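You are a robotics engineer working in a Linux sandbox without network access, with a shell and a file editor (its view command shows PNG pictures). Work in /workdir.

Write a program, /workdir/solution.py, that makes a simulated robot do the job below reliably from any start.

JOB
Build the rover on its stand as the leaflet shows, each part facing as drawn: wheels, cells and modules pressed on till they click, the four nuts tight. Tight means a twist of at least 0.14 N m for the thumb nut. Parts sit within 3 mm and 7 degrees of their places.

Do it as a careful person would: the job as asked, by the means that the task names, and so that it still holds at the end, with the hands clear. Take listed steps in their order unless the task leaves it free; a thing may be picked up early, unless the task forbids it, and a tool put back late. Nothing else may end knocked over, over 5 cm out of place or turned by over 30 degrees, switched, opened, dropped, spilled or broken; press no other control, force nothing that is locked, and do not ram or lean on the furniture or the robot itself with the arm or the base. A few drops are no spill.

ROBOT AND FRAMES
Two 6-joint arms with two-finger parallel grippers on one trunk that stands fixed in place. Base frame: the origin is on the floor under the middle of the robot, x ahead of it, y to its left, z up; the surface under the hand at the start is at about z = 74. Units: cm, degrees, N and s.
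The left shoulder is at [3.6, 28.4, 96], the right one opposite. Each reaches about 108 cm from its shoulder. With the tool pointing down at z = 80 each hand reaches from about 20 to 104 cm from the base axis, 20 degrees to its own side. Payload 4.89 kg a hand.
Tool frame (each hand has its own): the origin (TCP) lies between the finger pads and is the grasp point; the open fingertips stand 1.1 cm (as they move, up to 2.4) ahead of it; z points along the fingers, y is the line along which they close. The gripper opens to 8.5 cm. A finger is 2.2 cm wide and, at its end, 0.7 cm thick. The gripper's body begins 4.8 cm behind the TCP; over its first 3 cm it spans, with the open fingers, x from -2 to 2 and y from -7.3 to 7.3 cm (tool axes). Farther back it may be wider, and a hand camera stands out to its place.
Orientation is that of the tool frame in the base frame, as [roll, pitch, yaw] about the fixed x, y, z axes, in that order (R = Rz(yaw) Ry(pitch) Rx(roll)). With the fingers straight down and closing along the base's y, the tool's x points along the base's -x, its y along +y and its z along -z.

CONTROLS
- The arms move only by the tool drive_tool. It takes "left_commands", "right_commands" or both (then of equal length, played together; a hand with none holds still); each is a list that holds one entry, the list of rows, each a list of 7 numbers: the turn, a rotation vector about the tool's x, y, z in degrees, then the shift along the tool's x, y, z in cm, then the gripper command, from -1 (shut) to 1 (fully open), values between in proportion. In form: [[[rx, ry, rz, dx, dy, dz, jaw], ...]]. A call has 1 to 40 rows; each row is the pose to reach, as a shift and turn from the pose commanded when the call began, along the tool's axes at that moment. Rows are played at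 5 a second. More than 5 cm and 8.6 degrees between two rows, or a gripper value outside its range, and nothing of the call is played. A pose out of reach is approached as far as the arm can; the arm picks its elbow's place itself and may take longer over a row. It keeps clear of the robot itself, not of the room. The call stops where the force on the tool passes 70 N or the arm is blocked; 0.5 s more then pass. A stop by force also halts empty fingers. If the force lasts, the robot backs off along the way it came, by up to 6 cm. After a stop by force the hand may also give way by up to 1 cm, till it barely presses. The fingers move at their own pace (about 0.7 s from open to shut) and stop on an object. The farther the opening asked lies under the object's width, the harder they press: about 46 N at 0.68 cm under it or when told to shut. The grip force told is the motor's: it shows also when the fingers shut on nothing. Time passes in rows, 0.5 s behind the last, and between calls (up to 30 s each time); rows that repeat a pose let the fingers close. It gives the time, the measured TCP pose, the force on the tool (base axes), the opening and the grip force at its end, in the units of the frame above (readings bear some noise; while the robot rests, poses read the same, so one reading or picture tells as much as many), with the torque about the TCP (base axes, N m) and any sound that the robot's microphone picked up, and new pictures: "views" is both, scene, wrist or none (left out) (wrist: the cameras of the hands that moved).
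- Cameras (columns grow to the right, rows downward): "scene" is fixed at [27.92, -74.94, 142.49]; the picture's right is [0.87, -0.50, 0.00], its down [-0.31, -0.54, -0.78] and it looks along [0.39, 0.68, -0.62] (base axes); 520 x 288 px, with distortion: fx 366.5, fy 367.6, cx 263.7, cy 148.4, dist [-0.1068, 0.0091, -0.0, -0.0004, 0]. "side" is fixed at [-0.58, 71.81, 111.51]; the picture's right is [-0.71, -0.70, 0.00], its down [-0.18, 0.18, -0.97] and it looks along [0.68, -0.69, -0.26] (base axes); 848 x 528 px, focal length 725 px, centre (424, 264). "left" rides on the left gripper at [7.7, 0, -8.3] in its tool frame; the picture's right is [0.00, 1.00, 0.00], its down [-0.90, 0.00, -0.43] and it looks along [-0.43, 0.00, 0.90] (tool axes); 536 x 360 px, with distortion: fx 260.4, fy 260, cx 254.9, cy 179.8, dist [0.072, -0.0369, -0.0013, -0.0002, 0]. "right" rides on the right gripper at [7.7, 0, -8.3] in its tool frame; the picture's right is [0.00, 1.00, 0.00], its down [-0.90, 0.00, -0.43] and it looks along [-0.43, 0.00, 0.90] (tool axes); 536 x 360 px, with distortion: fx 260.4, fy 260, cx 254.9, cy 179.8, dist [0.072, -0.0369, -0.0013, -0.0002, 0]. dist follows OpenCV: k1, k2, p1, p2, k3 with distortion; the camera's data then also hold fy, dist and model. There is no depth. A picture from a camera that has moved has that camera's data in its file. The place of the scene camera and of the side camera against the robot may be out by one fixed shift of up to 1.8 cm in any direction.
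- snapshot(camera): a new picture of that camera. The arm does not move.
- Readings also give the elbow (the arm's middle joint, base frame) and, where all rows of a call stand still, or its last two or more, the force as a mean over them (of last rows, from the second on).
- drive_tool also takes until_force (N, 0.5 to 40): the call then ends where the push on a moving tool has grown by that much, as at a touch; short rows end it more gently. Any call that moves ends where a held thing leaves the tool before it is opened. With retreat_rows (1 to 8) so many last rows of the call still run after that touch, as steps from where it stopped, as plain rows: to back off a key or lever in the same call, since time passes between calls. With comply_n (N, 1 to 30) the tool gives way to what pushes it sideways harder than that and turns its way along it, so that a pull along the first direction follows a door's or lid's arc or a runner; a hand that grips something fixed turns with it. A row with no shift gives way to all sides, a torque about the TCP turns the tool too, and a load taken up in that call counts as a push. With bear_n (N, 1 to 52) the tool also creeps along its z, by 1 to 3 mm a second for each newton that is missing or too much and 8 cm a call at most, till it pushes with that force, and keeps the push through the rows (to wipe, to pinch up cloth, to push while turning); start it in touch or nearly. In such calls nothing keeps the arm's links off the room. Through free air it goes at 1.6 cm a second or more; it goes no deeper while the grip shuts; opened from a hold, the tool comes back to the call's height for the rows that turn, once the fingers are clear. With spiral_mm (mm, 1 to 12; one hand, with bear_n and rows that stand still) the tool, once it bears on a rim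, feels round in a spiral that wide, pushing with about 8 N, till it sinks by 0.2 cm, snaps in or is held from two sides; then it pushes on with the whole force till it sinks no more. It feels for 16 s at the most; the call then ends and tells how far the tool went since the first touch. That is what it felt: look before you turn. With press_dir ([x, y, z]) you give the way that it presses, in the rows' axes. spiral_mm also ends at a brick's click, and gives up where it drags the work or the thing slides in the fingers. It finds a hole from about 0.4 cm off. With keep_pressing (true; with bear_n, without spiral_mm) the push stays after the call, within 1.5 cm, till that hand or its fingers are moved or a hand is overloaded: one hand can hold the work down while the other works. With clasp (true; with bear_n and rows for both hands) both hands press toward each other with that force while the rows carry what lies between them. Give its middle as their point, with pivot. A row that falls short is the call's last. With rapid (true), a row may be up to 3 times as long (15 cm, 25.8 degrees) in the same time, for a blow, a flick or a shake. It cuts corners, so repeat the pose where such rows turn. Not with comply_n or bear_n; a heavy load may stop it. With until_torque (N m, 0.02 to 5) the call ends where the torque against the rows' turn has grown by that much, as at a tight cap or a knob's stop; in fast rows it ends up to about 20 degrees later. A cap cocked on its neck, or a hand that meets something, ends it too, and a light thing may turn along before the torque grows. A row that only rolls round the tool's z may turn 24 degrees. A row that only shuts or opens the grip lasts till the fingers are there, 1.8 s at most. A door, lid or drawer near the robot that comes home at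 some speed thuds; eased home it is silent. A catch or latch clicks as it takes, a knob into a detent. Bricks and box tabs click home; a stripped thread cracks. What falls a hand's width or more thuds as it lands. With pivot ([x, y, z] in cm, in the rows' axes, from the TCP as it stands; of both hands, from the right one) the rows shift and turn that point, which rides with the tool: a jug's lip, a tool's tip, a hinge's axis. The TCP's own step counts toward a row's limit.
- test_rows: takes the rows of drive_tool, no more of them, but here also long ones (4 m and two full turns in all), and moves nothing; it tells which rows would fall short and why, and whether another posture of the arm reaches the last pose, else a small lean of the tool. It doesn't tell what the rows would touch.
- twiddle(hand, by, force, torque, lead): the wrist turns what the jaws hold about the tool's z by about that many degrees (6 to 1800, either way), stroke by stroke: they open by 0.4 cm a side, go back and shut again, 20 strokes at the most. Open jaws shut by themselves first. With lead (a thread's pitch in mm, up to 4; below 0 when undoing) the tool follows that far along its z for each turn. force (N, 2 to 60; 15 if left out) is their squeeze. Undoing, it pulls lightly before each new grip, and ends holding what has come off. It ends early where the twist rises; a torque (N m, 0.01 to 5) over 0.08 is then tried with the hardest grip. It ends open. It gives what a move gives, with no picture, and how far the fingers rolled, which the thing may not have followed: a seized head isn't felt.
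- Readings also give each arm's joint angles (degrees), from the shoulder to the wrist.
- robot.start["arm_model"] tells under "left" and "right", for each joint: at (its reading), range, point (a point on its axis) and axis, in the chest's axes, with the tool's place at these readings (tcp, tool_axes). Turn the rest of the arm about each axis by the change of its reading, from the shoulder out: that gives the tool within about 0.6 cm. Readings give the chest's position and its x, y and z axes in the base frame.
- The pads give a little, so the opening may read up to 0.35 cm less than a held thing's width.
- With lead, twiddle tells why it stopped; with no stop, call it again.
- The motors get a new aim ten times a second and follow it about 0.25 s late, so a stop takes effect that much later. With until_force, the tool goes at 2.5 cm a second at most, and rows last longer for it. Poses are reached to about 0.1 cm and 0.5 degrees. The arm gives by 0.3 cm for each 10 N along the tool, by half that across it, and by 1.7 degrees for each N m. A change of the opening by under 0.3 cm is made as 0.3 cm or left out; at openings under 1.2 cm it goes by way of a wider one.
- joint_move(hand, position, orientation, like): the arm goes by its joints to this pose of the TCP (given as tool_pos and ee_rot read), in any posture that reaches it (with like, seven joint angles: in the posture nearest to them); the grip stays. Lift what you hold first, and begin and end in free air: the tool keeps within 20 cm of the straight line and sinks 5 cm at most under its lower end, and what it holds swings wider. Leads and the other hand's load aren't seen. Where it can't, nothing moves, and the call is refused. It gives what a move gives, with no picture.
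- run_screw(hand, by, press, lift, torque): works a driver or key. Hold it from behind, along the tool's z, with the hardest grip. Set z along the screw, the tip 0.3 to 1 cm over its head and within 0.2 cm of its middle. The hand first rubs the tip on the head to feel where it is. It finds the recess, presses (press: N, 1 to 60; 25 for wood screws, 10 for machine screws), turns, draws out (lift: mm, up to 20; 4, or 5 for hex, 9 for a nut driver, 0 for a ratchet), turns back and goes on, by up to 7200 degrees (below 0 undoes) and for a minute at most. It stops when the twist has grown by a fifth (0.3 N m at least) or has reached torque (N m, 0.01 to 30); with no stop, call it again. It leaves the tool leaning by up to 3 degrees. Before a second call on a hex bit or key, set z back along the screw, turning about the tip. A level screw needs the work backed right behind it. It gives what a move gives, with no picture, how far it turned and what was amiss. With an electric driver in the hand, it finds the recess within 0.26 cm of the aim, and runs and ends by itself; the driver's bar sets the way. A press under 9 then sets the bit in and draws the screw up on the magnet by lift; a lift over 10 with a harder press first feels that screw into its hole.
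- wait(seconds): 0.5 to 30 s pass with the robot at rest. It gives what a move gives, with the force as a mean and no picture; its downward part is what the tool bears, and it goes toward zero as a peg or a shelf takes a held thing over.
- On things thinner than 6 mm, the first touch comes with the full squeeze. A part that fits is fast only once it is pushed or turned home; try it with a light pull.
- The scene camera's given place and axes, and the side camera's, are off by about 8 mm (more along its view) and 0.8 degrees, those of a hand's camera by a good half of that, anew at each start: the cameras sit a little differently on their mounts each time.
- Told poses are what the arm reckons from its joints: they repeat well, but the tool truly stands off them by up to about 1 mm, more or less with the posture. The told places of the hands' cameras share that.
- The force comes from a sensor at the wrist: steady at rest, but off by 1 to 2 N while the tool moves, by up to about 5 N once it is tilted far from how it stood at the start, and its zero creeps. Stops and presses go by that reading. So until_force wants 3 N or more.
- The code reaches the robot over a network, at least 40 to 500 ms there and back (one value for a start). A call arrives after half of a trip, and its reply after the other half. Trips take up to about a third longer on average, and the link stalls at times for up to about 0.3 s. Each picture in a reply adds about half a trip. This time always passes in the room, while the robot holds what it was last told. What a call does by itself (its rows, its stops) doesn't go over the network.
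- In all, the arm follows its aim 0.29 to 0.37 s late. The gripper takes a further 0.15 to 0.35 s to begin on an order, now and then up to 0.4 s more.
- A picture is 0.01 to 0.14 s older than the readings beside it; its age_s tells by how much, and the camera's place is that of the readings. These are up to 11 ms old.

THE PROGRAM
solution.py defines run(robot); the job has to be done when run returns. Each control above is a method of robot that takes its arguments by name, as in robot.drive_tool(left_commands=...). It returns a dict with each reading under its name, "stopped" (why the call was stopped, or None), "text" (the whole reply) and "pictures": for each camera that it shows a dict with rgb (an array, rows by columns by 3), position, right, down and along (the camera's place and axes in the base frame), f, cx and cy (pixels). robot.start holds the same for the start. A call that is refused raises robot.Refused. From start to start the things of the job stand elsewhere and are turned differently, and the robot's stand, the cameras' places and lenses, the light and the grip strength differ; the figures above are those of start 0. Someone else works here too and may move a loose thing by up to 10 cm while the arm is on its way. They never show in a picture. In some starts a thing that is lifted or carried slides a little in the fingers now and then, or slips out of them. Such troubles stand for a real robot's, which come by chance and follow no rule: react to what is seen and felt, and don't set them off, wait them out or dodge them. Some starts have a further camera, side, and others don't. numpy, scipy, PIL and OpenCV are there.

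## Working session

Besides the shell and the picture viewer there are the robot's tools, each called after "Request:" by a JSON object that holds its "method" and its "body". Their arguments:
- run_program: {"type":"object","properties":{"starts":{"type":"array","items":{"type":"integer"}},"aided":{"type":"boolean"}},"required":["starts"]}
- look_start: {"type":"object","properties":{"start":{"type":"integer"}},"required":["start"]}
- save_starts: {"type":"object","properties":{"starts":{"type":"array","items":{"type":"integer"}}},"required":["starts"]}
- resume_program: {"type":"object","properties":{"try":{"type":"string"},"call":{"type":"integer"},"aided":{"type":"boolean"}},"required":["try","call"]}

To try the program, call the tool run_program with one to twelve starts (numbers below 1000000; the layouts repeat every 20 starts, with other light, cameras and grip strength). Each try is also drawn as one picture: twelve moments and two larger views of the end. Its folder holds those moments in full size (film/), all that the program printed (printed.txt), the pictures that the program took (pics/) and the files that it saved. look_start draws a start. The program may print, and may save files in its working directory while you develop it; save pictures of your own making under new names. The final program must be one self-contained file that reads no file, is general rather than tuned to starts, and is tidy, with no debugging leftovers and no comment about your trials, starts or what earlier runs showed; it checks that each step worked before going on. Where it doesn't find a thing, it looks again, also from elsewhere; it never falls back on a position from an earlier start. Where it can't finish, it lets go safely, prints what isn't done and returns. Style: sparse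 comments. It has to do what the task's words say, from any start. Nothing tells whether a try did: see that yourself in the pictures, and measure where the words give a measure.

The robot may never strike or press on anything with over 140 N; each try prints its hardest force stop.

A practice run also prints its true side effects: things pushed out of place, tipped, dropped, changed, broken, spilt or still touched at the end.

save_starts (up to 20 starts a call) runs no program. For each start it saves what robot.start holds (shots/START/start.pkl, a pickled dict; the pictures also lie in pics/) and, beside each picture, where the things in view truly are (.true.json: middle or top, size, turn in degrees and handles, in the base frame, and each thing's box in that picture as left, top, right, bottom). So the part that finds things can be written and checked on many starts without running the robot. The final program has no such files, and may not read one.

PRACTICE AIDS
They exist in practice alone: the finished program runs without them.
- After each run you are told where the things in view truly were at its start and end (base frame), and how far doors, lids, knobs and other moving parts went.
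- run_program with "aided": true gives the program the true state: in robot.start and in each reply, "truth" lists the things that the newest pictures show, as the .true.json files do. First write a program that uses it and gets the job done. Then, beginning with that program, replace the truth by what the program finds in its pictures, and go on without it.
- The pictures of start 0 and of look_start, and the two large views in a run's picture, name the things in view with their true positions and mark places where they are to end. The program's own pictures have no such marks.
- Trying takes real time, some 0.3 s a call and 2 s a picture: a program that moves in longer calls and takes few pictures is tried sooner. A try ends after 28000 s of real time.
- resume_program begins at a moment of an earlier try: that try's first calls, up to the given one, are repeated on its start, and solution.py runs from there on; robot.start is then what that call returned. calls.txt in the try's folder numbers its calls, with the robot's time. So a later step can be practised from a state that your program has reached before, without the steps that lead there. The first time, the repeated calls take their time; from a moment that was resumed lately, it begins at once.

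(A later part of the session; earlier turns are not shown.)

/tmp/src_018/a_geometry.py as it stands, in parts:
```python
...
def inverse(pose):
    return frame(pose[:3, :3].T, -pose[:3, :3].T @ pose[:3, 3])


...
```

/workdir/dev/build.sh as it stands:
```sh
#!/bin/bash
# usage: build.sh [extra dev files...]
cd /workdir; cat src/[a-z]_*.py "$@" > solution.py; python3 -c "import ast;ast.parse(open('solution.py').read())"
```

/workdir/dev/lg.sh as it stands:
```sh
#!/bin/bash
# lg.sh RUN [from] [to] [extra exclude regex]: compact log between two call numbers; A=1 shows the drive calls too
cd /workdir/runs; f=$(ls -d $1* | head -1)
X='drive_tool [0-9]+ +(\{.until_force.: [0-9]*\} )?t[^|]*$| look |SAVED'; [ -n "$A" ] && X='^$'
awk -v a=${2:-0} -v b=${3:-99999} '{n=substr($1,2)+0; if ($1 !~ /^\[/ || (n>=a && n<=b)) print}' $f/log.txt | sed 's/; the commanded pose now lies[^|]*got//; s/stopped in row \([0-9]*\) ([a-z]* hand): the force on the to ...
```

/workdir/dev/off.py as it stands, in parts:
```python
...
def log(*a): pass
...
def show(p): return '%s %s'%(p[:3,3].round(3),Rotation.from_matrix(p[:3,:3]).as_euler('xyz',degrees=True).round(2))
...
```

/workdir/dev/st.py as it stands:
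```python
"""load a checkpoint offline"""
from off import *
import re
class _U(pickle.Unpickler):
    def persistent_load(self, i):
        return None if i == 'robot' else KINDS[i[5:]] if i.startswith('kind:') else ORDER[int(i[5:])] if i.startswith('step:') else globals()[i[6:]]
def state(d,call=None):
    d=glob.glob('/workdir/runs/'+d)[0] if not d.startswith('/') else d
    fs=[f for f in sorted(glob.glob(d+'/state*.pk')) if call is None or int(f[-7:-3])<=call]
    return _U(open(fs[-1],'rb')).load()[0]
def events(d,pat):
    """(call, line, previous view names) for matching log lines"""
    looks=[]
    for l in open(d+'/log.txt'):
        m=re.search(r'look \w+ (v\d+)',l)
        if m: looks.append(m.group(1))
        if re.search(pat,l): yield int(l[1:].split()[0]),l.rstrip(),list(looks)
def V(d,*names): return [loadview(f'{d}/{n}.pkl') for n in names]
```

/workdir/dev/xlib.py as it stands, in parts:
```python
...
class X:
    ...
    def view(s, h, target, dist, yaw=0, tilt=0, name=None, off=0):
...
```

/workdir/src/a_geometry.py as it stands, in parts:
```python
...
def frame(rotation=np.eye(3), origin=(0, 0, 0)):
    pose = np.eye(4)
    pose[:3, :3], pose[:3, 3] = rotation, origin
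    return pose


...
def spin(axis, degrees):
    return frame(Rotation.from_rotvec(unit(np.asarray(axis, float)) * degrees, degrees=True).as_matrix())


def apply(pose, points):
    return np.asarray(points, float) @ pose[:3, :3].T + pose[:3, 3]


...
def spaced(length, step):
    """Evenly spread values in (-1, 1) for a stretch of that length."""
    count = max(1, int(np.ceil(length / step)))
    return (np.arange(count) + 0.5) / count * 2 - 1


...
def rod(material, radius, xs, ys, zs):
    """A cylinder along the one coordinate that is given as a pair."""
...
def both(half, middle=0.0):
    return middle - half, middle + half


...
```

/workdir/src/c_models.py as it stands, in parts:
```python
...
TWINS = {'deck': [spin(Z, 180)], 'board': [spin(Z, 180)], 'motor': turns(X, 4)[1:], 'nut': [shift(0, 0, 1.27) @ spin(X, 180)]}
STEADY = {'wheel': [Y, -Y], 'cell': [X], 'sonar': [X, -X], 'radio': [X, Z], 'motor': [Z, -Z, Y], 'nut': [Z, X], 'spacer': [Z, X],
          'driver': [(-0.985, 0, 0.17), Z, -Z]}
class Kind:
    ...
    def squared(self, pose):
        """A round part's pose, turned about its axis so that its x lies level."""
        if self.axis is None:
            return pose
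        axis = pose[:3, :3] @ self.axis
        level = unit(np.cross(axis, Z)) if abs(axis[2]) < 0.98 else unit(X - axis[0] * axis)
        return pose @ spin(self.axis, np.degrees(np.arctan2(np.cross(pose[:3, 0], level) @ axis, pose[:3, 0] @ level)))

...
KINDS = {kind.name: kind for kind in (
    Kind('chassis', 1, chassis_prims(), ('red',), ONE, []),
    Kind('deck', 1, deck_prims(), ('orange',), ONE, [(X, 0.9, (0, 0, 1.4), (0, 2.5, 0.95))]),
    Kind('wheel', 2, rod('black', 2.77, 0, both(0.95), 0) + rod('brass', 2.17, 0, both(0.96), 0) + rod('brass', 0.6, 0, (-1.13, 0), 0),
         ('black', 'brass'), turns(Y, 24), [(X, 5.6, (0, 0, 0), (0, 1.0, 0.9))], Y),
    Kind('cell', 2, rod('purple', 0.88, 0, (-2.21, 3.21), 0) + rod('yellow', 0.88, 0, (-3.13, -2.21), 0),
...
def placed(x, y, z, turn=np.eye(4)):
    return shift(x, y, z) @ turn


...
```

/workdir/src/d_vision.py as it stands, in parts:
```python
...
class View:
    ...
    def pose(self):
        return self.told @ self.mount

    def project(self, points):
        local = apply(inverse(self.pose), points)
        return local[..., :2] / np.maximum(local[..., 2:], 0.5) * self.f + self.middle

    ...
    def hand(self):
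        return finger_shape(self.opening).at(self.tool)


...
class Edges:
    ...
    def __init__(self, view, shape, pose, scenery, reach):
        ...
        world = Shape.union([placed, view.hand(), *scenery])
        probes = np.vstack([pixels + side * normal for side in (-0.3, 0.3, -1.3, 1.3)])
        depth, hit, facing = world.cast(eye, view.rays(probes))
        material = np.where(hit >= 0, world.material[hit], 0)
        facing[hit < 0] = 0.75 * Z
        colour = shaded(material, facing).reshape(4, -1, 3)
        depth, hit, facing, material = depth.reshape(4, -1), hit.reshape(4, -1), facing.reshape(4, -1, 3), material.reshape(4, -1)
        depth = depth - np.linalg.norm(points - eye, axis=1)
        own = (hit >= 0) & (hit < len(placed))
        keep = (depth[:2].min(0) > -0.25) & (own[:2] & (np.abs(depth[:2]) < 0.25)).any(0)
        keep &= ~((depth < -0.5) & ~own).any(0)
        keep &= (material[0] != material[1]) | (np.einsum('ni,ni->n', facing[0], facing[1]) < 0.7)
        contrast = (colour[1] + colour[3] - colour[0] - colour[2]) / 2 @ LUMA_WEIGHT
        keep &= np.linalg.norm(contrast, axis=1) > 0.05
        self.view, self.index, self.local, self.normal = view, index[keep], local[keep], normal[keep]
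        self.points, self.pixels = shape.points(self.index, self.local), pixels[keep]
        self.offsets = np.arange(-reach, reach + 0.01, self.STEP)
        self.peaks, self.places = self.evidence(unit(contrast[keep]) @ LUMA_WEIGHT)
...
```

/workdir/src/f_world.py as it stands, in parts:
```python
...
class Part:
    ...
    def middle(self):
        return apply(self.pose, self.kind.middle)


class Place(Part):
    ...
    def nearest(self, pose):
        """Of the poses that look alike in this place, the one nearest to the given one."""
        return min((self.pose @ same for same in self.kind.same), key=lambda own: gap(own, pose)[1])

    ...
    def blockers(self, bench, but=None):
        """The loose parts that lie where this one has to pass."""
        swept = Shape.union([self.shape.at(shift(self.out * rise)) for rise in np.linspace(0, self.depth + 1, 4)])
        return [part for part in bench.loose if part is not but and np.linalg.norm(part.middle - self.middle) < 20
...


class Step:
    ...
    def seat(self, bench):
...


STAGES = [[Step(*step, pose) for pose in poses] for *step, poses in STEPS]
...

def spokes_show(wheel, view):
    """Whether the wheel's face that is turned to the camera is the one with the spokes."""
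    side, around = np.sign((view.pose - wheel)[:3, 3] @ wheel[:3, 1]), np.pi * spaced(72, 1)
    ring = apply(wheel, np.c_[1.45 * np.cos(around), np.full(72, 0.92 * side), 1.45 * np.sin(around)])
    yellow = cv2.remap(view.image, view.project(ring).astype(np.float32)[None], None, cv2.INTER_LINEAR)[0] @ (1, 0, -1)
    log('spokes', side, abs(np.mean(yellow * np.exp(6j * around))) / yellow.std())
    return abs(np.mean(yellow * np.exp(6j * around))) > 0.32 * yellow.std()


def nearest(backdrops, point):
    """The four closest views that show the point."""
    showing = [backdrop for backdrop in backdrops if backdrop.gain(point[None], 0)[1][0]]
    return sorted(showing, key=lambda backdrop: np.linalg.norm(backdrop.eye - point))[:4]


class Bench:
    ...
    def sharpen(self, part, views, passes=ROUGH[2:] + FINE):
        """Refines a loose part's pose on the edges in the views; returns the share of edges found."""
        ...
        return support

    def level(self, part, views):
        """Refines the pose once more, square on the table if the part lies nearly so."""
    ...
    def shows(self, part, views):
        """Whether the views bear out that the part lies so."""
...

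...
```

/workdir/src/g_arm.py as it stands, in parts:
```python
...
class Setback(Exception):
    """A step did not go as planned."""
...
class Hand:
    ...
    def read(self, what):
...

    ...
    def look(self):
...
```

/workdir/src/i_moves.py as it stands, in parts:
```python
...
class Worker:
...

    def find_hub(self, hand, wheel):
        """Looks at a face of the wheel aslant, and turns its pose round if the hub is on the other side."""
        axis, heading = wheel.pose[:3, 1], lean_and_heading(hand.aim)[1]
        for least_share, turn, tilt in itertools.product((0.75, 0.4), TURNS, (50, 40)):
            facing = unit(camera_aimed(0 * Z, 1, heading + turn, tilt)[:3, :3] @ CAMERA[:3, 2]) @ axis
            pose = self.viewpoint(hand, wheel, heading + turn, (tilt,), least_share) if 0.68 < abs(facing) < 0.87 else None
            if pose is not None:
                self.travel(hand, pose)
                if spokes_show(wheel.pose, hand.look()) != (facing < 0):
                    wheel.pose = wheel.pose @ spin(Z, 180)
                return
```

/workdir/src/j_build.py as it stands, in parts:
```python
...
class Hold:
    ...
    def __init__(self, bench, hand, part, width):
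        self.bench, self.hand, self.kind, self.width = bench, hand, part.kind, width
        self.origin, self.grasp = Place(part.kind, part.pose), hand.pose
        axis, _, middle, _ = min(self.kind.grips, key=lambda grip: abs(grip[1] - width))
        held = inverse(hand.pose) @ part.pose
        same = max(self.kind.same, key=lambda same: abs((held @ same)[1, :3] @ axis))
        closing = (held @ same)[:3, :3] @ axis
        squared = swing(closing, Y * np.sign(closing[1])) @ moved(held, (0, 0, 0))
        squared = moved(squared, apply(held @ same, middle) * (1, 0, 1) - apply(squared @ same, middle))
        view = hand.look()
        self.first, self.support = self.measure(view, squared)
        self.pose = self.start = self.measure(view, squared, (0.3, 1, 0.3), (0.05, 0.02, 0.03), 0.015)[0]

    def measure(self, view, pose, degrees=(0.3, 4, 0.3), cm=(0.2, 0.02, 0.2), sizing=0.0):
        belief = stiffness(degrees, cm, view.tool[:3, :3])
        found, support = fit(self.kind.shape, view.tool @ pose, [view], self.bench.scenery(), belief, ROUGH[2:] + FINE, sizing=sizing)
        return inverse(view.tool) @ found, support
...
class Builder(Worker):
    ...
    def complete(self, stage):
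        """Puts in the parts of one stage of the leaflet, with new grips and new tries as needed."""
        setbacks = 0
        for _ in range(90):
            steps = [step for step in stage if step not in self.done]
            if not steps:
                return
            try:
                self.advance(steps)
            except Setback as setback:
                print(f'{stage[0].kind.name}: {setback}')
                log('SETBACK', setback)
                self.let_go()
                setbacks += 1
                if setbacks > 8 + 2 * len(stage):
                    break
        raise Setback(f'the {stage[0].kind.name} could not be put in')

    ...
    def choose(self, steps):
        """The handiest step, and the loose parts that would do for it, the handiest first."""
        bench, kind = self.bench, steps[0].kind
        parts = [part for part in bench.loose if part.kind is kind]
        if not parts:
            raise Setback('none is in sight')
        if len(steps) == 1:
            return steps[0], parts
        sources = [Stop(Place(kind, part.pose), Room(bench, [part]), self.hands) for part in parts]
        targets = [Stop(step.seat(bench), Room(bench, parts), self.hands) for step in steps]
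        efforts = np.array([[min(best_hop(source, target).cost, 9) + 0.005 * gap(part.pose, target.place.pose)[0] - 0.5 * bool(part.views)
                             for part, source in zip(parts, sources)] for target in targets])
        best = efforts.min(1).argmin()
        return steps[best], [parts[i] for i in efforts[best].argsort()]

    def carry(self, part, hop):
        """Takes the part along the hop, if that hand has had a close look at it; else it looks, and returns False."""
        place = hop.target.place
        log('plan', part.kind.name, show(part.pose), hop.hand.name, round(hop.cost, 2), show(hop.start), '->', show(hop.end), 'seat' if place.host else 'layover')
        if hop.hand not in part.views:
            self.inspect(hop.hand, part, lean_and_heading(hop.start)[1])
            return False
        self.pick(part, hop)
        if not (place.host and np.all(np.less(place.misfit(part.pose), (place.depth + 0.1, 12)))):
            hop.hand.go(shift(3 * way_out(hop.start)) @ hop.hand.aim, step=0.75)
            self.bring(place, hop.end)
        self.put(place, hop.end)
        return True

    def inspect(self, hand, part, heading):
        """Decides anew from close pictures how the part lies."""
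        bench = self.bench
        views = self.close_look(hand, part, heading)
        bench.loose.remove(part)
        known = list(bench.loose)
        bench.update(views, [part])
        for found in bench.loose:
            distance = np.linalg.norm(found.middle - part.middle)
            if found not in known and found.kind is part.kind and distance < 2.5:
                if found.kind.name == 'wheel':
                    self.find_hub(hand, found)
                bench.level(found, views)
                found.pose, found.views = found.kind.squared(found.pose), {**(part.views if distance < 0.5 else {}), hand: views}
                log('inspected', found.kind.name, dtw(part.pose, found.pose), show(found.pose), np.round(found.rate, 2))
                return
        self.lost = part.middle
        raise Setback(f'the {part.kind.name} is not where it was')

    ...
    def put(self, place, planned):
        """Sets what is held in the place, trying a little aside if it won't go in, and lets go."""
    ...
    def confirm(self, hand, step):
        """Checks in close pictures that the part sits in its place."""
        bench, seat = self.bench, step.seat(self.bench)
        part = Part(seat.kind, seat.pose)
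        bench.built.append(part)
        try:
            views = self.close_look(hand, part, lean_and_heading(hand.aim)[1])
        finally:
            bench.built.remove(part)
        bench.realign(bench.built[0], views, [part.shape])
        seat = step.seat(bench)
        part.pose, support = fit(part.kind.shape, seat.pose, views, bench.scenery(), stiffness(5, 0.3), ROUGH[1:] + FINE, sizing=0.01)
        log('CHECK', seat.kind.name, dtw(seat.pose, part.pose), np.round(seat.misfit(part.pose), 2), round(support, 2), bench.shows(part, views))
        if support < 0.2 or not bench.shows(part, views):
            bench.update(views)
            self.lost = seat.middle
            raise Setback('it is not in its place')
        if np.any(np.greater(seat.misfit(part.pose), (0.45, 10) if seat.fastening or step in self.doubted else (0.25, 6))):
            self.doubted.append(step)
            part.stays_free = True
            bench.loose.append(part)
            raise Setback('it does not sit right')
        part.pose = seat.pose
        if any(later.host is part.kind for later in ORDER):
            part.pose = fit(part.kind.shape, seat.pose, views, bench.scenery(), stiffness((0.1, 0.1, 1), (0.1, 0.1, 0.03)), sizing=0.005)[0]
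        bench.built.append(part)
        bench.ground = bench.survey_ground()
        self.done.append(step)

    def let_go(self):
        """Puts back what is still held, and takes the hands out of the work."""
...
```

View /workdir/pics/m.png

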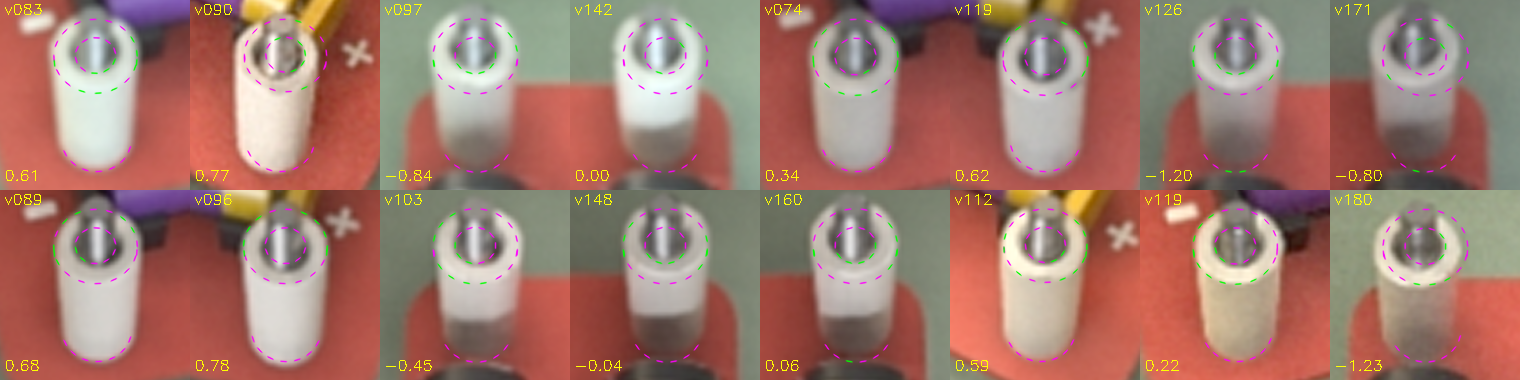

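```bash
cd /workdir; grep -n "SETBACK" runs/019_start0/log.txt | head -1; W=200 dev/lg.sh 019_start0 84 150 'realign|review|left |at grasp|regrasp|hold' | head -30; echo; grep -n "SETBACK.*left the tool" runs/019_start4/log.txt; n=$(grep "SETBACK.*left the tool" runs/019_start4/log.txt | head -1 | tr -d '[' | cut -d' ' -f1); A=1 W=200 dev/lg.sh 019_start4 $((n-5)) $((n+22)) 'look '
```

```text
223:[149 391s] SETBACK no grip is free
[93] inspected motor d[0.033 -0.003 -0.077] r[82.18 9.36 -0.74] [58.252 19.977 75.133] [-0. -0. 6.62] [2.83 0.33 0.9]
[112] CHECK motor d[-0.046 -0.002 0.108] r[0.51 -0.15 0.21] [0.12 0.57] 0.48 True
[118] spokes 1.0 0.2128660149041142
[118] inspected wheel d[0.062 -0.032 0.229] r[-0.57 -0. 0.32] [56.239 -15.418 77.409] [-0.06 0. -179.68] [2.42 0.53 0.96]
[129] MISS [0. 0. 0.]
[134] MISS [-0. 0. -0.14]
[142] l drive_tool 6 t321 [71.41 0.85 79.18] F [1. -32.8 1.2] T [-0.16 0.04 -0.11] w 5.54 g 45.9 | heard: snap
[149] CHECK wheel d[-0.013 -0.027 0.098] r[3.5 0.12 0.74] [0.1 3.58] 0.39 True
[149] SETBACK no grip is free

811:[469 968s] SETBACK the left hand stopped in row 4 (left hand): the held thing left the tool
1256:[733 1493s] SETBACK the right hand stopped in row 9 (right hand): the held thing left the tool
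[464] regrasp fit d[0.006 -0.008 0.002] r[0. -0. -0.09]
[465] l drive_tool 10 {'until_force': 5} t885 [71.49 17.9 76.72] F [0. -0.1 0.1] T [0.03 0. 0.] w 3.16 g 0.0 
[465] at grasp d[0.032 -0.001 -0.049] r[-0.22 -0.08 0.18]
[466] l drive_tool 4 t887 [71.49 17.89 76.73] F [-0.1 0.5 0.2] T [-0.06 -0.01 0.01] w 1.83 g 46.7 
[467] hold [-0.014 0.012 1.834] [178.94 0. 90.17] pre d[-0.03 -0.016 -0.011] r[-0.1 -1.15 -0.02] free d[0.024 -0.001 -0.054] r[-0. -0.12 0.01] 0.33
[468] l drive_tool 5 t889 [71.48 17.89 79.8] F [0. 0.1 -0.9] T [-0.01 0. 0.] w 1.83 g 47.0 
[469] l drive_tool 24 t890 [69.95 17.49 86.13] F [0.8 0.1 -0.4] T [0. 0.13 -0.01] w 0.0 g 37.7 | stopped in row 4 (left hand): the held thing left the tool; the commanded pose is now the measured one
[469] SETBACK the left hand stopped in row 4 (left hand): the held thing left the tool
[470] l drive_tool 4 t892 [69.95 17.49 86.13] F [0.8 0.5 -0.3] T [-0.06 0.12 -0.01] w 1.01 g 0.0 
[471] l drive_tool 8 t895 [69.95 17.49 90.61] F [0.2 0.4 -0.5] T [-0.07 0.04 0.] w 1.01 g 0.1 
[471] SAVED 471 ==== 4 cell
[472] l drive_tool 9 t898 [65.22 17.49 90.91] F [-0.1 0.7 -0.2] T [-0.09 -0.02 -0.01] w 8.5 g 0.0 
[474] l drive_tool 14 t902 [68.76 12.98 90.82] F [-0.1 0.8 -0.1] T [-0.11 -0.01 0.01] w 8.5 g 0.1 
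[476] l drive_tool 24 t908 [68.72 21.97 90.79] F [-0.2 0.4 -0.1] T [-0.04 -0.02 0.01] w 8.5 g 0.0 
[478] l drive_tool 21 t913 [72.11 16.8 90.86] F [-0.4 0.6 0.] T [-0.1 -0.03 0.] w 8.5 g 0.2 
[479] l drive_tool 11 t916 [73.54 14.51 90.83] F [-0.8 0.3 0.1] T [-0.05 -0.09 0.01] w 8.5 g 0.1 
[480] LOOKED; missing []
[480] plan cell [70.8 17.862 74.927] [-0.13 0. 139.3] left 0.27 [70.797 17.859 76.811] [-180. 0.13 -130.7] -> [52.585 12.928 79.624] [-179.8 0.01 90.48] seat
[481] l drive_tool 6 t919 [70.7 18.14 82.8] F [-0.2 0.5 0.4] T [-0.07 -0.01 0.] w 8.5 g 0.1 
[483] l drive_tool 14 t922 [71.04 18.17 82.78] F [-0.3 0. 0.3] T [-0.01 -0.04 0.] w 8.5 g 0.1 
[484] inspected cell d[0.033 0.002 -0.046] r[-0.09 0.08 -0.01] [70.833 17.864 74.88] [-0.01 0. 139.29] [2.92 0.51 0.52]
[484] plan cell [70.833 17.864 74.88] [-0.01 0. 139.29] left 0.27 [70.832 17.864 76.765] [-180. 0.01 -130.71] -> [52.585 12.928 79.624] [-179.8 0.01 90.48] seat
[485] l drive_tool 4 t926 [70.83 17.82 81.28] F [0. 0.7 0.1] T [-0.09 0.01 0.01] w 3.16 g 0.0 
[486] regrasp fit d[0.007 -0.008 0.004] r[0. -0. -0.09]
[487] l drive_tool 10 {'until_force': 5} t929 [70.84 17.81 76.78] F [-0.7 0.3 0.5] T [-0.05 -0.08 0.] w 3.16 g 0.1 
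[487] at grasp d[0.001 -0.046 0.012] r[0.14 -0.12 0.1]
[488] l drive_tool 4 t931 [70.84 17.8 76.78] F [-0.6 0.6 0.3] T [-0.08 -0.07 0.] w 1.79 g 47.1 
[489] hold [-0.06 0.013 1.887] [178.87 0.01 90.27] pre d[-0.025 -0.024 -0.009] r[-0. -1.32 0.17] free d[0.011 0. -0.034] r[0. -0.15 -0.03] 0.37
[490] l drive_tool 5 t933 [70.89 17.84 79.79] F [-0.3 0.5 -1.1] T [-0.07 -0.03 0.] w 1.79 g 47.3 
[491] l drive_tool 24 t938 [52.58 12.94 82.22] F [-0.1 0.7 -0.6] T [-0.08 0. 0.01] w 1.79 g 46.6 
```

```bash
cd /workdir; python3 - <<'E'
def sub(f,a,b):
    s=open('src/'+f).read(); assert s.count(a)==1,(f,a,s.count(a)); open('src/'+f,'w').write(s.replace(a,b))
def between(f,a,b,new):
    s=open('src/'+f).read(); i=s.index(a); j=s.index(b,i); open('src/'+f,'w').write(s[:i]+new+s[j:])
between('f_world.py','def spokes_show','def nearest(backdrops','''def bore_shows(wheel, view):
    """Whether the wheel's face that is turned to the camera has the dark bore in its middle."""
    side, around = np.sign((view.pose - wheel)[:3, 3] @ wheel[:3, 1]), np.pi * spaced(12, 1)
    circle = np.c_[np.cos(around), 0 * around, np.sin(around)]
    middles = np.array([(x, 1.13 * side, z) for x, z in itertools.product(0.24 * spaced(9, 1), repeat=2)])
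    probes = apply(wheel, middles[:, None] + np.vstack([0.08 * circle, 0.42 * circle]))
    light = cv2.remap(view.image[..., :2].sum(2), view.project(probes).astype(np.float32), None, cv2.INTER_LINEAR)
    log('bore', side, (np.percentile(light[:, 12:], 20, axis=1) / light[:, :12].mean(1)).max())
    return np.any(np.percentile(light[:, 12:], 20, axis=1) > 1.35 * light[:, :12].mean(1))


''')
sub('i_moves.py','''                if spokes_show(wheel.pose, hand.look()) != (facing < 0):
                    wheel.pose = wheel.pose @ spin(Z, 180)
                return
''','''                view = hand.look()
                self.bench.sharpen(wheel, [*views, view])
                if bore_shows(wheel.pose, view) != (facing > 0):
                    wheel.pose = wheel.pose @ spin(Z, 180)
                return [*views, view]
        return views
''')
sub('i_moves.py','def find_hub(self, hand, wheel):\n        """Looks at a face of the wheel aslant, and turns its pose round if the hub is on the other side."""',
 'def find_hub(self, hand, wheel, views):\n        """Adds a slanting view of the wheel\'s face, and turns its pose round if the hub is on the other side."""')
sub('j_build.py',"self.find_hub(hand, found)","views = self.find_hub(hand, found, views)")
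sub('c_models.py',"+ rod('brass', 0.6, 0, (-1.13, 0), 0),","\n         + rod('brass', 0.58, 0, (-1.13, 0), 0) + rod('black', 0.25, 0, (-1.14, 0), 0),")
sub('c_models.py',"both(0.96), 0) \n","both(0.96), 0)\n")
sub('c_models.py',"'wheel': [Y, -Y],","'wheel': [Y, -Y, Z],")
sub('d_vision.py',"""        own = (hit >= 0) & (hit < len(placed))
""","""        depth[(hit == index) & placed.round[index] & (np.abs(local[:, 2]) < 0.999)] = 0
        own = (hit >= 0) & (hit < len(placed))
""")
sub('j_build.py',"if support < 0.2 or not bench.shows(part, views):","if support < (0.2 if bench.shows(part, views) else 0.3):")
E
cd dev; cat > t21.py <<'E'
from st import *
# wheel pose with 3 views
for d in sorted(glob.glob('/workdir/runs/019_start*')):
    n=0
    for call,l,looks in events(d,'inspected wheel'):
        g=re.findall(r'\[([^\]]*)\]',l); pose=frame(Rotation.from_euler('xyz',np.array(g[4].split(),float),degrees=True).as_matrix(),np.array(g[3].split(),float))
        if pose[2,3]<77 or n>1: continue
        n+=1
        b=state(d,call).bench; vs=V(d,*looks[-3:]); b.loose=[p for p in b.loose if np.linalg.norm(p.middle-pose[:3,3])>1.5]; p=Part(KINDS['wheel'],pose); b.loose.append(p)
        b.sharpen(p,vs); facing=vs[-1].pose[:3,2]@p.pose[:3,1]
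        if bore_shows(p.pose,vs[-1])!=(facing>0): p.pose=p.pose@spin(Z,180)
        q=b.level(p,vs); print(d[-1],pose[:3,3],'->',show(p.kind.squared(p.pose)),round(q,2),apply(inverse(b.stand),p.pose[:3,3]))
w=state('019_start0',149); b=w.bench
for h in w.hands: pass
print([(p.kind.name,p.middle.round(1).tolist()) for p in b.loose if p.kind.name in('wheel','spacer')])
st=[s for s in STAGES[1] if s not in w.done][0]; seat=st.seat(b); print([p.kind.name for p in seat.blockers(b)])
E
OMP_NUM_THREADS=1 python3 t21.py; ls ../runs/019_start0/*.pk | head -6
```

```text
0 [56.231 31.577 77.401] -> [56.224 31.535 77.23 ] [ 0.04  0.   -0.01] 0.51 [-13.757  23.463   3.26 ]
0 [ 56.239 -15.418  77.409] -> [ 56.223 -15.472  77.209] [ -0.04   0.   179.93] 0.47 [-13.763 -23.544   3.256]
1 [46.204 26.441 77.405] -> [46.214 26.496 77.282] [-0.01  0.   -0.17] 0.46 [-13.798  23.482   3.323]
1 [ 46.237 -20.443  77.39 ] -> [ 46.22  -20.484  77.243] [ -0.05   0.   179.71] 0.49 [-13.797 -23.497   3.25 ]
2 [ 41.216 -25.443  77.377] -> [ 41.2   -25.47   77.271] [  -0.04    0.   -179.98] 0.5 [-13.82  -23.488   3.288]
2 [41.192 21.466 77.367] -> [41.196 21.484 77.267] [ 0.   0.  -0.1] 0.49 [-13.803  23.466   3.242]
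3 [41.232 36.508 77.347] -> [41.239 36.521 77.333] [ 0.01  0.   -0.05] 0.46 [-13.751  23.5     3.277]
3 [41.187 36.434 77.439] -> [41.184 36.485 77.257] [-0.06  0.    0.07] 0.43 [-13.806  23.464   3.201]
4 [ 41.198 -10.517  77.273] -> [ 41.194 -10.506  77.235] [ -0.03   0.   179.79] 0.55 [-13.752 -23.523   3.229]
4 [ 41.141 -10.429  77.361] -> [ 41.125 -10.465  77.204] [ -0.04   0.   179.7 ] 0.49 [-13.82  -23.481   3.198]
5 [41.17  31.449 77.402] -> [41.164 31.503 77.225] [-0.01  0.   -0.05] 0.5 [-13.804  23.471   3.244]
5 [ 41.211 -15.397  77.372] -> [ 41.205 -15.434  77.222] [ -0.04   0.   179.98] 0.49 [-13.807 -23.466   3.249]
6 [51.251 26.403 77.448] -> [51.276 26.434 77.289] [-0.03  0.   -0.25] 0.51 [-13.738  23.485   3.289]
6 [ 51.232 -20.505  77.36 ] -> [ 51.233 -20.521  77.304] [ -0.04   0.   179.66] 0.48 [-13.746 -23.471   3.254]
7 [ 56.19  -10.47   77.382] -> [ 56.169 -10.497  77.267] [ -0.02   0.   179.87] 0.49 [-13.833 -23.491   3.226]
7 [56.211 36.452 77.417] -> [56.206 36.479 77.248] [-0.03  0.   -0.07] 0.46 [-13.796  23.486   3.203]
[('wheel', [57.5, 46.5, 75.3]), ('spacer', [78.9, 17.1, 75.7]), ('spacer', [67.5, 19.7, 75.7]), ('spacer', [60.0, 37.3, 75.8]), ('spacer', [51.5, 17.1, 75.8])]
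[]
../runs/019_start0/state0042.pk
../runs/019_start0/state0069.pk
../runs/019_start0/state0112.pk
../runs/019_start0/state0149.pk
../runs/019_start0/state0150.pk
../runs/019_start0/state0188.pk
```

```bash
cd /workdir; python3 - <<'E'
def sub(f,a,b):
    s=open('src/'+f).read(); assert s.count(a)==1,(f,a,s.count(a)); open('src/'+f,'w').write(s.replace(a,b))
sub('j_build.py',"""        self.put(place, hop.end)
        return True
""","""        try:
            self.put(place, hop.end)
        except Setback:
            # A part that only has to lie there may have slipped into its place.
            if place.fastening or not place.host or hop.hand.opening > hop.width / 2:
                raise
            self.let_go()
        return True
""")
sub('j_build.py',"""        if not parts:
            raise Setback('none is in sight')
""","""        if not parts:
            raise Setback('none is in sight')
""")
sub('j_build.py',"setbacks += 1\n","setbacks += 4 if 'in sight' in str(setback) else 1\n")
E
dev/build.sh dev/rec.py
```

```text
(no output)
```

Request:
{"method": "run_program", "body": {"starts": [8,9,10,11,12,13,14,15]}}

```text
start 8: the program ran to its end; ended at 1902 s after 626 calls; force stops 0; side effects: none; picture: runs/020_start8/film.png
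truly, at the start (base frame, cm): rover motor middle [56.5, 17.4, 75.2], turned -6.0 degrees; rover motor middle [54.9, -10.7, 75.2], turned 169.0 degrees; deck spacer middle [56.6, 37.4, 75.8], turned 153.0 degrees; deck spacer middle [86.7, 11.2, 75.8], turned -106.0 degrees; deck spacer middle [70.1, 13.6, 75.8], turned -163.0 degrees; deck spacer middle [75.4, 36.6, 75.8], turned -77.0 degrees; rover deck middle [87.5, -36.4, 75.4], turned -141.0 degrees; rover wheel middle [56.2, 26.4, 77.2], turned 0.0 degrees; rover wheel middle [56.2, -20.4, 77.2], turned -180.0 degrees; rover cell middle [68.6, 30.6, 74.9], turned 19.0 degrees; rover cell middle [56.7, 2.2, 74.9], turned -79.0 degrees; thumb nut middle [63.9, -22.9, 74.6], turned -54.0 degrees; thumb nut middle [60.4, -27.8, 74.6], turned 99.0 degrees; thumb nut middle [63.8, -46.5, 74.6], turned 170.0 degrees; thumb nut middle [88.1, -17.7, 74.6], turned 54.0 degrees; control board middle [54.2, -42.6, 75.2], turned -77.0 degrees
truly, at the end (base frame, cm): rover motor middle [73.6, 8.4, 77.8], turned 90.0 degrees; rover motor middle [73.7, -2.4, 77.8], turned 90.0 degrees; deck spacer middle [78.5, 7.6, 78.4], turned 139.0 degrees; deck spacer middle [78.4, -1.6, 78.4], turned -91.0 degrees; deck spacer middle [61.8, 6.9, 78.4], turned -148.0 degrees; deck spacer middle [61.8, -1.1, 78.4], turned -59.0 degrees; rover deck middle [70.0, 3.1, 81.6], turned -90.0 degrees; rover wheel middle [71.5, 10.3, 77.7], turned 19.0 degrees; rover wheel middle [71.6, -4.3, 77.7], turned 148.0 degrees; rover cell middle [67.6, 3.0, 77.8], turned -90.0 degrees; rover cell middle [64.4, 3.0, 77.7], turned -90.0 degrees; thumb nut middle [61.8, -1.0, 81.2], turned -41.0 degrees; thumb nut middle [61.8, 7.0, 81.2], turned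 113.0 degrees; thumb nut middle [78.4, 7.6, 81.2], turned -163.0 degrees; thumb nut middle [78.4, -1.6, 81.2], turned 51.0 degrees; control board middle [74.8, 3.1, 81.9], turned -90.0 degrees
The rover is built.

start 9: the program ran to its end; ended at 2197 s after 719 calls; force stops 0; side effects: none; picture: runs/020_start9/film.png
truly, at the start (base frame, cm): rover motor middle [50.8, 10.4, 75.2], turned -11.0 degrees; rover motor middle [51.2, -17.6, 75.2], turned -170.0 degrees; deck spacer middle [76.5, -11.7, 75.8], turned 1.0 degrees; deck spacer middle [51.1, 16.2, 75.8], turned 172.0 degrees; deck spacer middle [79.3, -0.4, 75.8], turned 32.0 degrees; deck spacer middle [61.2, 26.0, 75.8], turned 163.0 degrees; rover deck middle [68.3, -44.4, 75.4], turned -5.0 degrees; rover wheel middle [51.2, 21.4, 77.2], turned 0.0 degrees; rover wheel middle [51.2, -25.4, 77.2], turned 180.0 degrees; rover cell middle [81.5, 27.0, 74.9], turned -73.0 degrees; rover cell middle [81.2, 36.1, 74.9], turned 55.0 degrees; thumb nut middle [44.2, -15.1, 74.6], turned 151.0 degrees; thumb nut middle [57.0, -30.3, 74.6], turned 175.0 degrees; thumb nut middle [52.7, -37.3, 74.6], turned 146.0 degrees; thumb nut middle [56.1, -50.3, 74.6], turned -26.0 degrees; control board middle [77.2, -18.5, 75.2], turned -108.0 degrees
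truly, at the end (base frame, cm): rover motor middle [68.7, 3.4, 77.8], turned 90.0 degrees; rover motor middle [68.5, -7.4, 77.8], turned 90.0 degrees; deck spacer middle [73.4, -6.6, 78.4], turned -15.0 degrees; deck spacer middle [73.4, 2.6, 78.4], turned -150.0 degrees; deck spacer middle [56.7, -5.9, 78.4], turned 36.0 degrees; deck spacer middle [56.8, 2.1, 78.4], turned 129.0 degrees; rover deck middle [65.0, -1.9, 81.6], turned -90.0 degrees; rover wheel middle [66.6, 5.4, 77.7], turned 32.0 degrees; rover wheel middle [66.4, -9.3, 77.7], turned 139.0 degrees; rover cell middle [59.4, -1.9, 77.8], turned -91.0 degrees; rover cell middle [62.6, -1.9, 77.7], turned -90.0 degrees; thumb nut middle [73.4, 2.6, 81.2], turned 138.0 degrees; thumb nut middle [73.3, -6.6, 81.2], turned 169.0 degrees; thumb nut middle [56.7, -5.9, 81.2], turned 160.0 degrees; thumb nut middle [56.8, 2.1, 81.2], turned 19.0 degrees; control board middle [77.2, -18.5, 75.2], turned -108.0 degrees
nut: the left hand stopped in row 7 (left hand): the held thing left the tool
nut: no grip is free
nut: it does not get tight
nut: no grip is free
nut: no grip is free
nut: no grip is free
nut: no grip is free
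nut: no grip is free
nut: it does not get tight
nut: no grip is free
nut: no grip is free
nut: no grip is free
nut: no grip is free
nut: no grip is free
nut: no grip is free
nut: it does not get tight
nut: it does not get tight
Stopped: the nut could not be put in. Not in place: nut, board, driver, sonar, radio

start 10: the program ran to its end; ended at 1994 s after 671 calls; force stops 0; side effects: none; picture: runs/020_start10/film.png
truly, at the start (base frame, cm): rover motor middle [45.4, 24.0, 75.2], turned 7.0 degrees; rover motor middle [42.9, 4.1, 75.2], turned 177.0 degrees; deck spacer middle [72.7, 15.9, 75.8], turned 47.0 degrees; deck spacer middle [64.5, 37.4, 75.8], turned 95.0 degrees; deck spacer middle [69.7, 43.4, 75.8], turned -32.0 degrees; deck spacer middle [77.8, 11.2, 75.8], turned 115.0 degrees; rover deck middle [60.3, -25.3, 75.4], turned -87.0 degrees; rover wheel middle [46.2, 36.4, 77.2], turned 0.0 degrees; rover wheel middle [46.2, -10.4, 77.2], turned 180.0 degrees; rover cell middle [67.3, 27.2, 74.9], turned 44.0 degrees; rover cell middle [74.2, 32.7, 74.9], turned -14.0 degrees; thumb nut middle [73.4, -11.2, 74.6], turned 73.0 degrees; thumb nut middle [41.4, -17.9, 74.6], turned -82.0 degrees; thumb nut middle [50.6, -34.6, 74.6], turned 150.0 degrees; thumb nut middle [43.6, -4.0, 74.6], turned 15.0 degrees; control board middle [75.9, 0.2, 75.2], turned 3.0 degrees
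truly, at the end (base frame, cm): rover motor middle [63.5, 18.4, 77.8], turned 91.0 degrees; rover motor middle [63.7, 7.6, 77.8], turned 91.0 degrees; deck spacer middle [51.8, 16.8, 78.4], turned 51.0 degrees; deck spacer middle [68.4, 17.7, 78.4], turned 80.0 degrees; deck spacer middle [68.5, 8.5, 78.4], turned -45.0 degrees; deck spacer middle [51.9, 8.9, 78.4], turned 146.0 degrees; rover deck middle [60.0, 13.0, 81.6], turned -89.0 degrees; rover wheel middle [61.4, 20.3, 77.7], turned 28.0 degrees; rover wheel middle [61.6, 5.6, 77.7], turned 151.0 degrees; rover cell middle [57.6, 12.9, 77.7], turned -89.0 degrees; rover cell middle [54.4, 12.9, 77.7], turned -89.0 degrees; thumb nut middle [68.5, 8.5, 81.2], turned 63.0 degrees; thumb nut middle [51.8, 16.8, 81.2], turned -76.0 degrees; thumb nut middle [68.3, 17.7, 81.2], turned 176.0 degrees; thumb nut middle [51.9, 8.8, 81.2], turned -1.0 degrees; control board middle [64.8, 13.1, 81.9], turned -90.0 degrees
cell: the left hand stopped in row 5 (left hand): the held thing left the tool
cell: the cell is not where it was
sonar: the left hand falls short
sonar: the left hand falls short
The rover is built.

start 11: the program ran to its end; ended at 2144 s after 612 calls; force stops 0; side effects: none; picture: runs/020_start11/film.png
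truly, at the start (base frame, cm): rover motor middle [44.7, 29.7, 75.2], turned -5.0 degrees; rover motor middle [43.5, 3.2, 75.2], turned 176.0 degrees; deck spacer middle [68.6, -3.4, 75.8], turned 41.0 degrees; deck spacer middle [50.9, 45.5, 75.8], turned 87.0 degrees; deck spacer middle [72.5, 36.4, 75.8], turned 4.0 degrees; deck spacer middle [69.6, 41.2, 75.8], turned -23.0 degrees; rover deck middle [68.9, -21.8, 75.4], turned 16.0 degrees; rover wheel middle [41.2, 41.4, 77.2], turned 0.0 degrees; rover wheel middle [41.2, -5.4, 77.2], turned 180.0 degrees; rover cell middle [57.9, 56.0, 74.9], turned 129.0 degrees; rover cell middle [63.6, 38.2, 74.9], turned 129.0 degrees; thumb nut middle [38.0, -18.7, 74.6], turned 69.0 degrees; thumb nut middle [40.5, 8.3, 74.6], turned 107.0 degrees; thumb nut middle [51.4, -12.3, 74.6], turned -31.0 degrees; thumb nut middle [56.0, 8.8, 74.6], turned 128.0 degrees; control board middle [47.5, -22.7, 75.2], turned -167.0 degrees
truly, at the end (base frame, cm): rover motor middle [58.6, 23.4, 77.8], turned 90.0 degrees; rover motor middle [58.6, 12.6, 77.8], turned 90.0 degrees; deck spacer middle [46.9, 14.1, 78.4], turned 53.0 degrees; deck spacer middle [46.8, 22.0, 78.4], turned 56.0 degrees; deck spacer middle [63.4, 22.6, 78.4], turned 5.0 degrees; deck spacer middle [63.4, 13.4, 78.4], turned -38.0 degrees; rover deck middle [55.1, 18.1, 81.6], turned -90.0 degrees; rover wheel middle [56.5, 25.4, 77.7], turned 18.0 degrees; rover wheel middle [56.5, 10.7, 77.7], turned 153.0 degrees; rover cell middle [49.4, 18.0, 77.7], turned -90.0 degrees; rover cell middle [52.7, 18.0, 77.7], turned -90.0 degrees; thumb nut middle [46.8, 22.0, 81.2], turned 74.0 degrees; thumb nut middle [46.9, 14.0, 81.2], turned 105.0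 degrees; thumb nut middle [63.5, 13.4, 81.2], turned -17.0 degrees; thumb nut middle [63.4, 22.6, 81.2], turned 172.0 degrees; control board middle [59.9, 18.1, 81.9], turned -90.0 degrees
The rover is built.

start 12: the program ran to its end; ended at 2188 s after 729 calls; force stops 0; side effects: none; picture: runs/020_start12/film.png
truly, at the start (base frame, cm): rover motor middle [41.7, 14.1, 75.2], turned -15.0 degrees; rover motor middle [44.2, -9.3, 75.2], turned -166.0 degrees; deck spacer middle [53.4, 36.4, 75.8], turned 77.0 degrees; deck spacer middle [54.8, 40.4, 75.8], turned -125.0 degrees; deck spacer middle [42.6, 8.1, 75.8], turned 78.0 degrees; deck spacer middle [61.0, 13.0, 75.8], turned 166.0 degrees; rover deck middle [56.3, -40.7, 75.4], turned -14.0 degrees; rover wheel middle [41.2, 26.4, 77.2], turned 0.0 degrees; rover wheel middle [41.2, -20.4, 77.2], turned 180.0 degrees; rover cell middle [69.7, 23.0, 74.9], turned 140.0 degrees; rover cell middle [39.3, 5.5, 74.9], turned -90.0 degrees; thumb nut middle [39.7, -2.7, 74.6], turned -33.0 degrees; thumb nut middle [36.8, -11.0, 74.6], turned -141.0 degrees; thumb nut middle [77.9, -27.2, 74.6], turned 125.0 degrees; thumb nut middle [73.1, -31.0, 74.6], turned -94.0 degrees; control board middle [56.0, -6.9, 75.2], turned -178.0 degrees
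truly, at the end (base frame, cm): rover motor middle [58.6, 8.4, 77.8], turned 90.0 degrees; rover motor middle [58.6, -2.4, 77.8], turned 90.0 degrees; deck spacer middle [63.4, -1.7, 78.4], turned 63.0 degrees; deck spacer middle [63.5, 7.6, 78.4], turned -139.0 degrees; deck spacer middle [46.9, 6.9, 78.4], turned 81.0 degrees; deck spacer middle [46.8, -1.0, 78.4], turned 149.0 degrees; rover deck middle [55.1, 3.0, 81.6], turned -90.0 degrees; rover wheel middle [56.5, -4.4, 77.7], turned -148.0 degrees; rover wheel middle [56.5, 10.3, 77.7], turned -27.0 degrees; rover cell middle [52.7, 3.0, 77.8], turned -90.0 degrees; rover cell middle [49.5, 3.0, 77.7], turned -90.0 degrees; thumb nut middle [46.9, -1.0, 81.2], turned -36.0 degrees; thumb nut middle [46.8, 7.0, 81.2], turned -142.0 degrees; thumb nut middle [63.5, -1.6, 81.2], turned 61.0 degrees; thumb nut middle [63.4, 7.6, 81.2], turned -85.0 degrees; control board middle [59.9, 3.0, 81.9], turned -90.0 degrees
wheel: the left hand stopped in row 8 (left hand): the held thing left the tool
wheel: the board is not where it was
board: no grip is free
board: no grip is free
board: no grip is free
board: no grip is free
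board: no grip is free
board: no grip is free
The rover is built.

start 13: the program ran to its end; ended at 2406 s after 737 calls; force stops 0; side effects: none; picture: runs/020_start13/film.png
truly, at the start (base frame, cm): rover motor middle [50.3, 12.4, 75.2], turned -26.0 degrees; rover motor middle [53.3, -9.5, 75.2], turned 171.0 degrees; deck spacer middle [64.0, 34.6, 75.8], turned 73.0 degrees; deck spacer middle [74.7, 26.2, 75.8], turned 90.0 degrees; deck spacer middle [70.8, 31.1, 75.8], turned 80.0 degrees; deck spacer middle [51.9, 22.9, 75.8], turned 105.0 degrees; rover deck middle [65.5, -37.5, 75.4], turned -72.0 degrees; rover wheel middle [51.2, 31.4, 77.2], turned 0.0 degrees; rover wheel middle [51.2, -15.4, 77.2], turned 180.0 degrees; rover cell middle [58.8, 40.2, 74.9], turned -75.0 degrees; rover cell middle [77.7, 35.9, 74.9], turned -165.0 degrees; thumb nut middle [59.8, -3.1, 74.6], turned 81.0 degrees; thumb nut middle [47.3, 3.7, 74.6], turned -102.0 degrees; thumb nut middle [54.5, -4.6, 74.6], turned 173.0 degrees; thumb nut middle [47.4, -20.5, 74.6], turned -83.0 degrees; control board middle [77.0, -12.9, 75.4], turned 37.0 degrees
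truly, at the end (base frame, cm): rover motor middle [68.6, 13.4, 77.8], turned 91.0 degrees; rover motor middle [68.6, 2.6, 77.8], turned 91.0 degrees; deck spacer middle [73.5, 3.4, 78.4], turned 73.0 degrees; deck spacer middle [56.9, 3.9, 78.4], turned 105.0 degrees; deck spacer middle [73.4, 12.6, 78.4], turned 77.0 degrees; deck spacer middle [56.8, 11.9, 78.4], turned 92.0 degrees; rover deck middle [65.0, 7.9, 81.6], turned -90.0 degrees; rover wheel middle [66.4, 15.3, 77.7], turned 34.0 degrees; rover wheel middle [66.6, 0.6, 77.7], turned 150.0 degrees; rover cell middle [59.4, 7.9, 77.7], turned -89.0 degrees; rover cell middle [62.6, 7.9, 77.7], turned -89.0 degrees; thumb nut middle [73.3, 12.6, 81.2], turned 134.0 degrees; thumb nut middle [56.8, 11.9, 81.2], turned -103.0 degrees; thumb nut middle [56.8, 3.9, 81.2], turned 157.0 degrees; thumb nut middle [73.4, 3.4, 81.2], turned -88.0 degrees; control board middle [69.8, 8.0, 81.9], turned -90.0 degrees
cell: the left hand stopped in row 4 (left hand): the held thing left the tool
cell: the cell is not where it was
deck: it does not go in
The rover is built.

start 14: the program ran to its end; ended at 2025 s after 616 calls; force stops 0; side effects: none; picture: runs/020_start14/film.png
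truly, at the start (base frame, cm): rover motor middle [44.7, 18.9, 75.2], turned 1.0 degrees; rover motor middle [42.8, -0.8, 75.2], turned 164.0 degrees; deck spacer middle [60.7, 47.7, 75.8], turned -117.0 degrees; deck spacer middle [61.6, 42.9, 75.8], turned -92.0 degrees; deck spacer middle [80.9, 44.8, 75.8], turned 3.0 degrees; deck spacer middle [64.8, 43.5, 75.8], turned 119.0 degrees; rover deck middle [69.3, -30.2, 75.4], turned -175.0 degrees; rover wheel middle [46.2, 36.4, 77.2], turned 0.0 degrees; rover wheel middle [46.2, -10.4, 77.2], turned 180.0 degrees; rover cell middle [43.4, 43.7, 74.9], turned -169.0 degrees; rover cell middle [68.4, 27.6, 74.9], turned -148.0 degrees; thumb nut middle [41.8, 7.1, 74.6], turned 91.0 degrees; thumb nut middle [52.3, 3.9, 74.6], turned 8.0 degrees; thumb nut middle [43.2, 12.6, 74.6], turned -169.0 degrees; thumb nut middle [48.1, -34.1, 74.6], turned -8.0 degrees; control board middle [75.5, 29.9, 75.2], turned 85.0 degrees
truly, at the end (base frame, cm): rover motor middle [63.5, 18.4, 77.8], turned 90.0 degrees; rover motor middle [63.6, 7.6, 77.8], turned 90.0 degrees; deck spacer middle [68.4, 17.6, 78.4], turned -131.0 degrees; deck spacer middle [51.8, 16.9, 78.4], turned -122.0 degrees; deck spacer middle [68.4, 8.4, 78.4], turned -14.0 degrees; deck spacer middle [51.8, 8.9, 78.4], turned 123.0 degrees; rover deck middle [60.0, 12.9, 81.6], turned -90.0 degrees; rover wheel middle [61.4, 20.3, 77.7], turned 25.0 degrees; rover wheel middle [61.5, 5.6, 77.7], turned 165.0 degrees; rover cell middle [54.4, 12.9, 77.7], turned -90.0 degrees; rover cell middle [57.6, 12.9, 77.7], turned -90.0 degrees; thumb nut middle [68.4, 17.6, 81.2], turned 76.0 degrees; thumb nut middle [51.8, 8.9, 81.2], turned -54.0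 degrees; thumb nut middle [51.8, 16.9, 81.2], turned 173.0 degrees; thumb nut middle [68.4, 8.4, 81.2], turned 22.0 degrees; control board middle [64.8, 12.9, 81.9], turned -90.0 degrees
nut: no grip is free
sonar: the right hand stopped in row 15 (right hand): the held thing left the tool
The rover is built.

start 15: the program ran to its end; ended at 1805 s after 539 calls; force stops 0; side effects: none; picture: runs/020_start15/film.png
truly, at the start (base frame, cm): rover motor middle [41.5, 35.5, 75.2], turned 4.0 degrees; rover motor middle [41.8, 7.2, 75.2], turned 178.0 degrees; deck spacer middle [38.2, 13.3, 75.8], turned 109.0 degrees; deck spacer middle [36.6, 22.9, 75.8], turned 56.0 degrees; deck spacer middle [64.2, 52.5, 75.8], turned -120.0 degrees; deck spacer middle [34.1, 34.9, 75.8], turned 102.0 degrees; rover deck middle [69.2, -20.0, 75.4], turned 35.0 degrees; rover wheel middle [41.2, 41.4, 77.2], turned 0.0 degrees; rover wheel middle [41.2, -5.4, 77.2], turned 180.0 degrees; rover cell middle [67.2, 48.0, 74.9], turned 170.0 degrees; rover cell middle [55.1, 28.7, 74.9], turned -133.0 degrees; thumb nut middle [53.9, -26.0, 74.6], turned 174.0 degrees; thumb nut middle [53.5, -31.1, 74.6], turned -10.0 degrees; thumb nut middle [39.9, -17.2, 74.6], turned -75.0 degrees; thumb nut middle [71.1, -5.0, 74.6], turned 1.0 degrees; control board middle [68.6, 2.8, 75.2], turned 161.0 degrees
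truly, at the end (base frame, cm): rover motor middle [58.7, 23.4, 77.8], turned 90.0 degrees; rover motor middle [58.6, 12.6, 77.8], turned 90.0 degrees; deck spacer middle [46.8, 14.0, 78.4], turned 99.0 degrees; deck spacer middle [46.8, 22.0, 78.4], turned 54.0 degrees; deck spacer middle [63.4, 22.6, 78.4], turned -151.0 degrees; deck spacer middle [63.4, 13.4, 78.4], turned 41.0 degrees; rover deck middle [55.0, 18.0, 81.6], turned -90.0 degrees; rover wheel middle [56.6, 25.4, 77.7], turned 33.0 degrees; rover wheel middle [56.5, 10.7, 77.7], turned 155.0 degrees; rover cell middle [49.4, 18.0, 77.7], turned -90.0 degrees; rover cell middle [52.6, 18.0, 77.7], turned -90.0 degrees; thumb nut middle [46.8, 14.1, 81.2], turned -164.0 degrees; thumb nut middle [46.8, 22.1, 81.2], turned 19.0 degrees; thumb nut middle [63.4, 22.6, 81.2], turned -40.0 degrees; thumb nut middle [63.4, 13.4, 81.2], turned 3.0 degrees; control board middle [59.8, 18.0, 81.9], turned -90.0 degrees
board: the board is not where it was
driver: no grip is free
driver: no grip is free
driver: no grip is free
driver: no grip is free
driver: no grip is free
driver: no grip is free
driver: no grip is free
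driver: no grip is free
driver: no grip is free
driver: no grip is free
driver: no grip is free
Stopped: the driver could not be put in. Not in place: driver, sonar, radio
```

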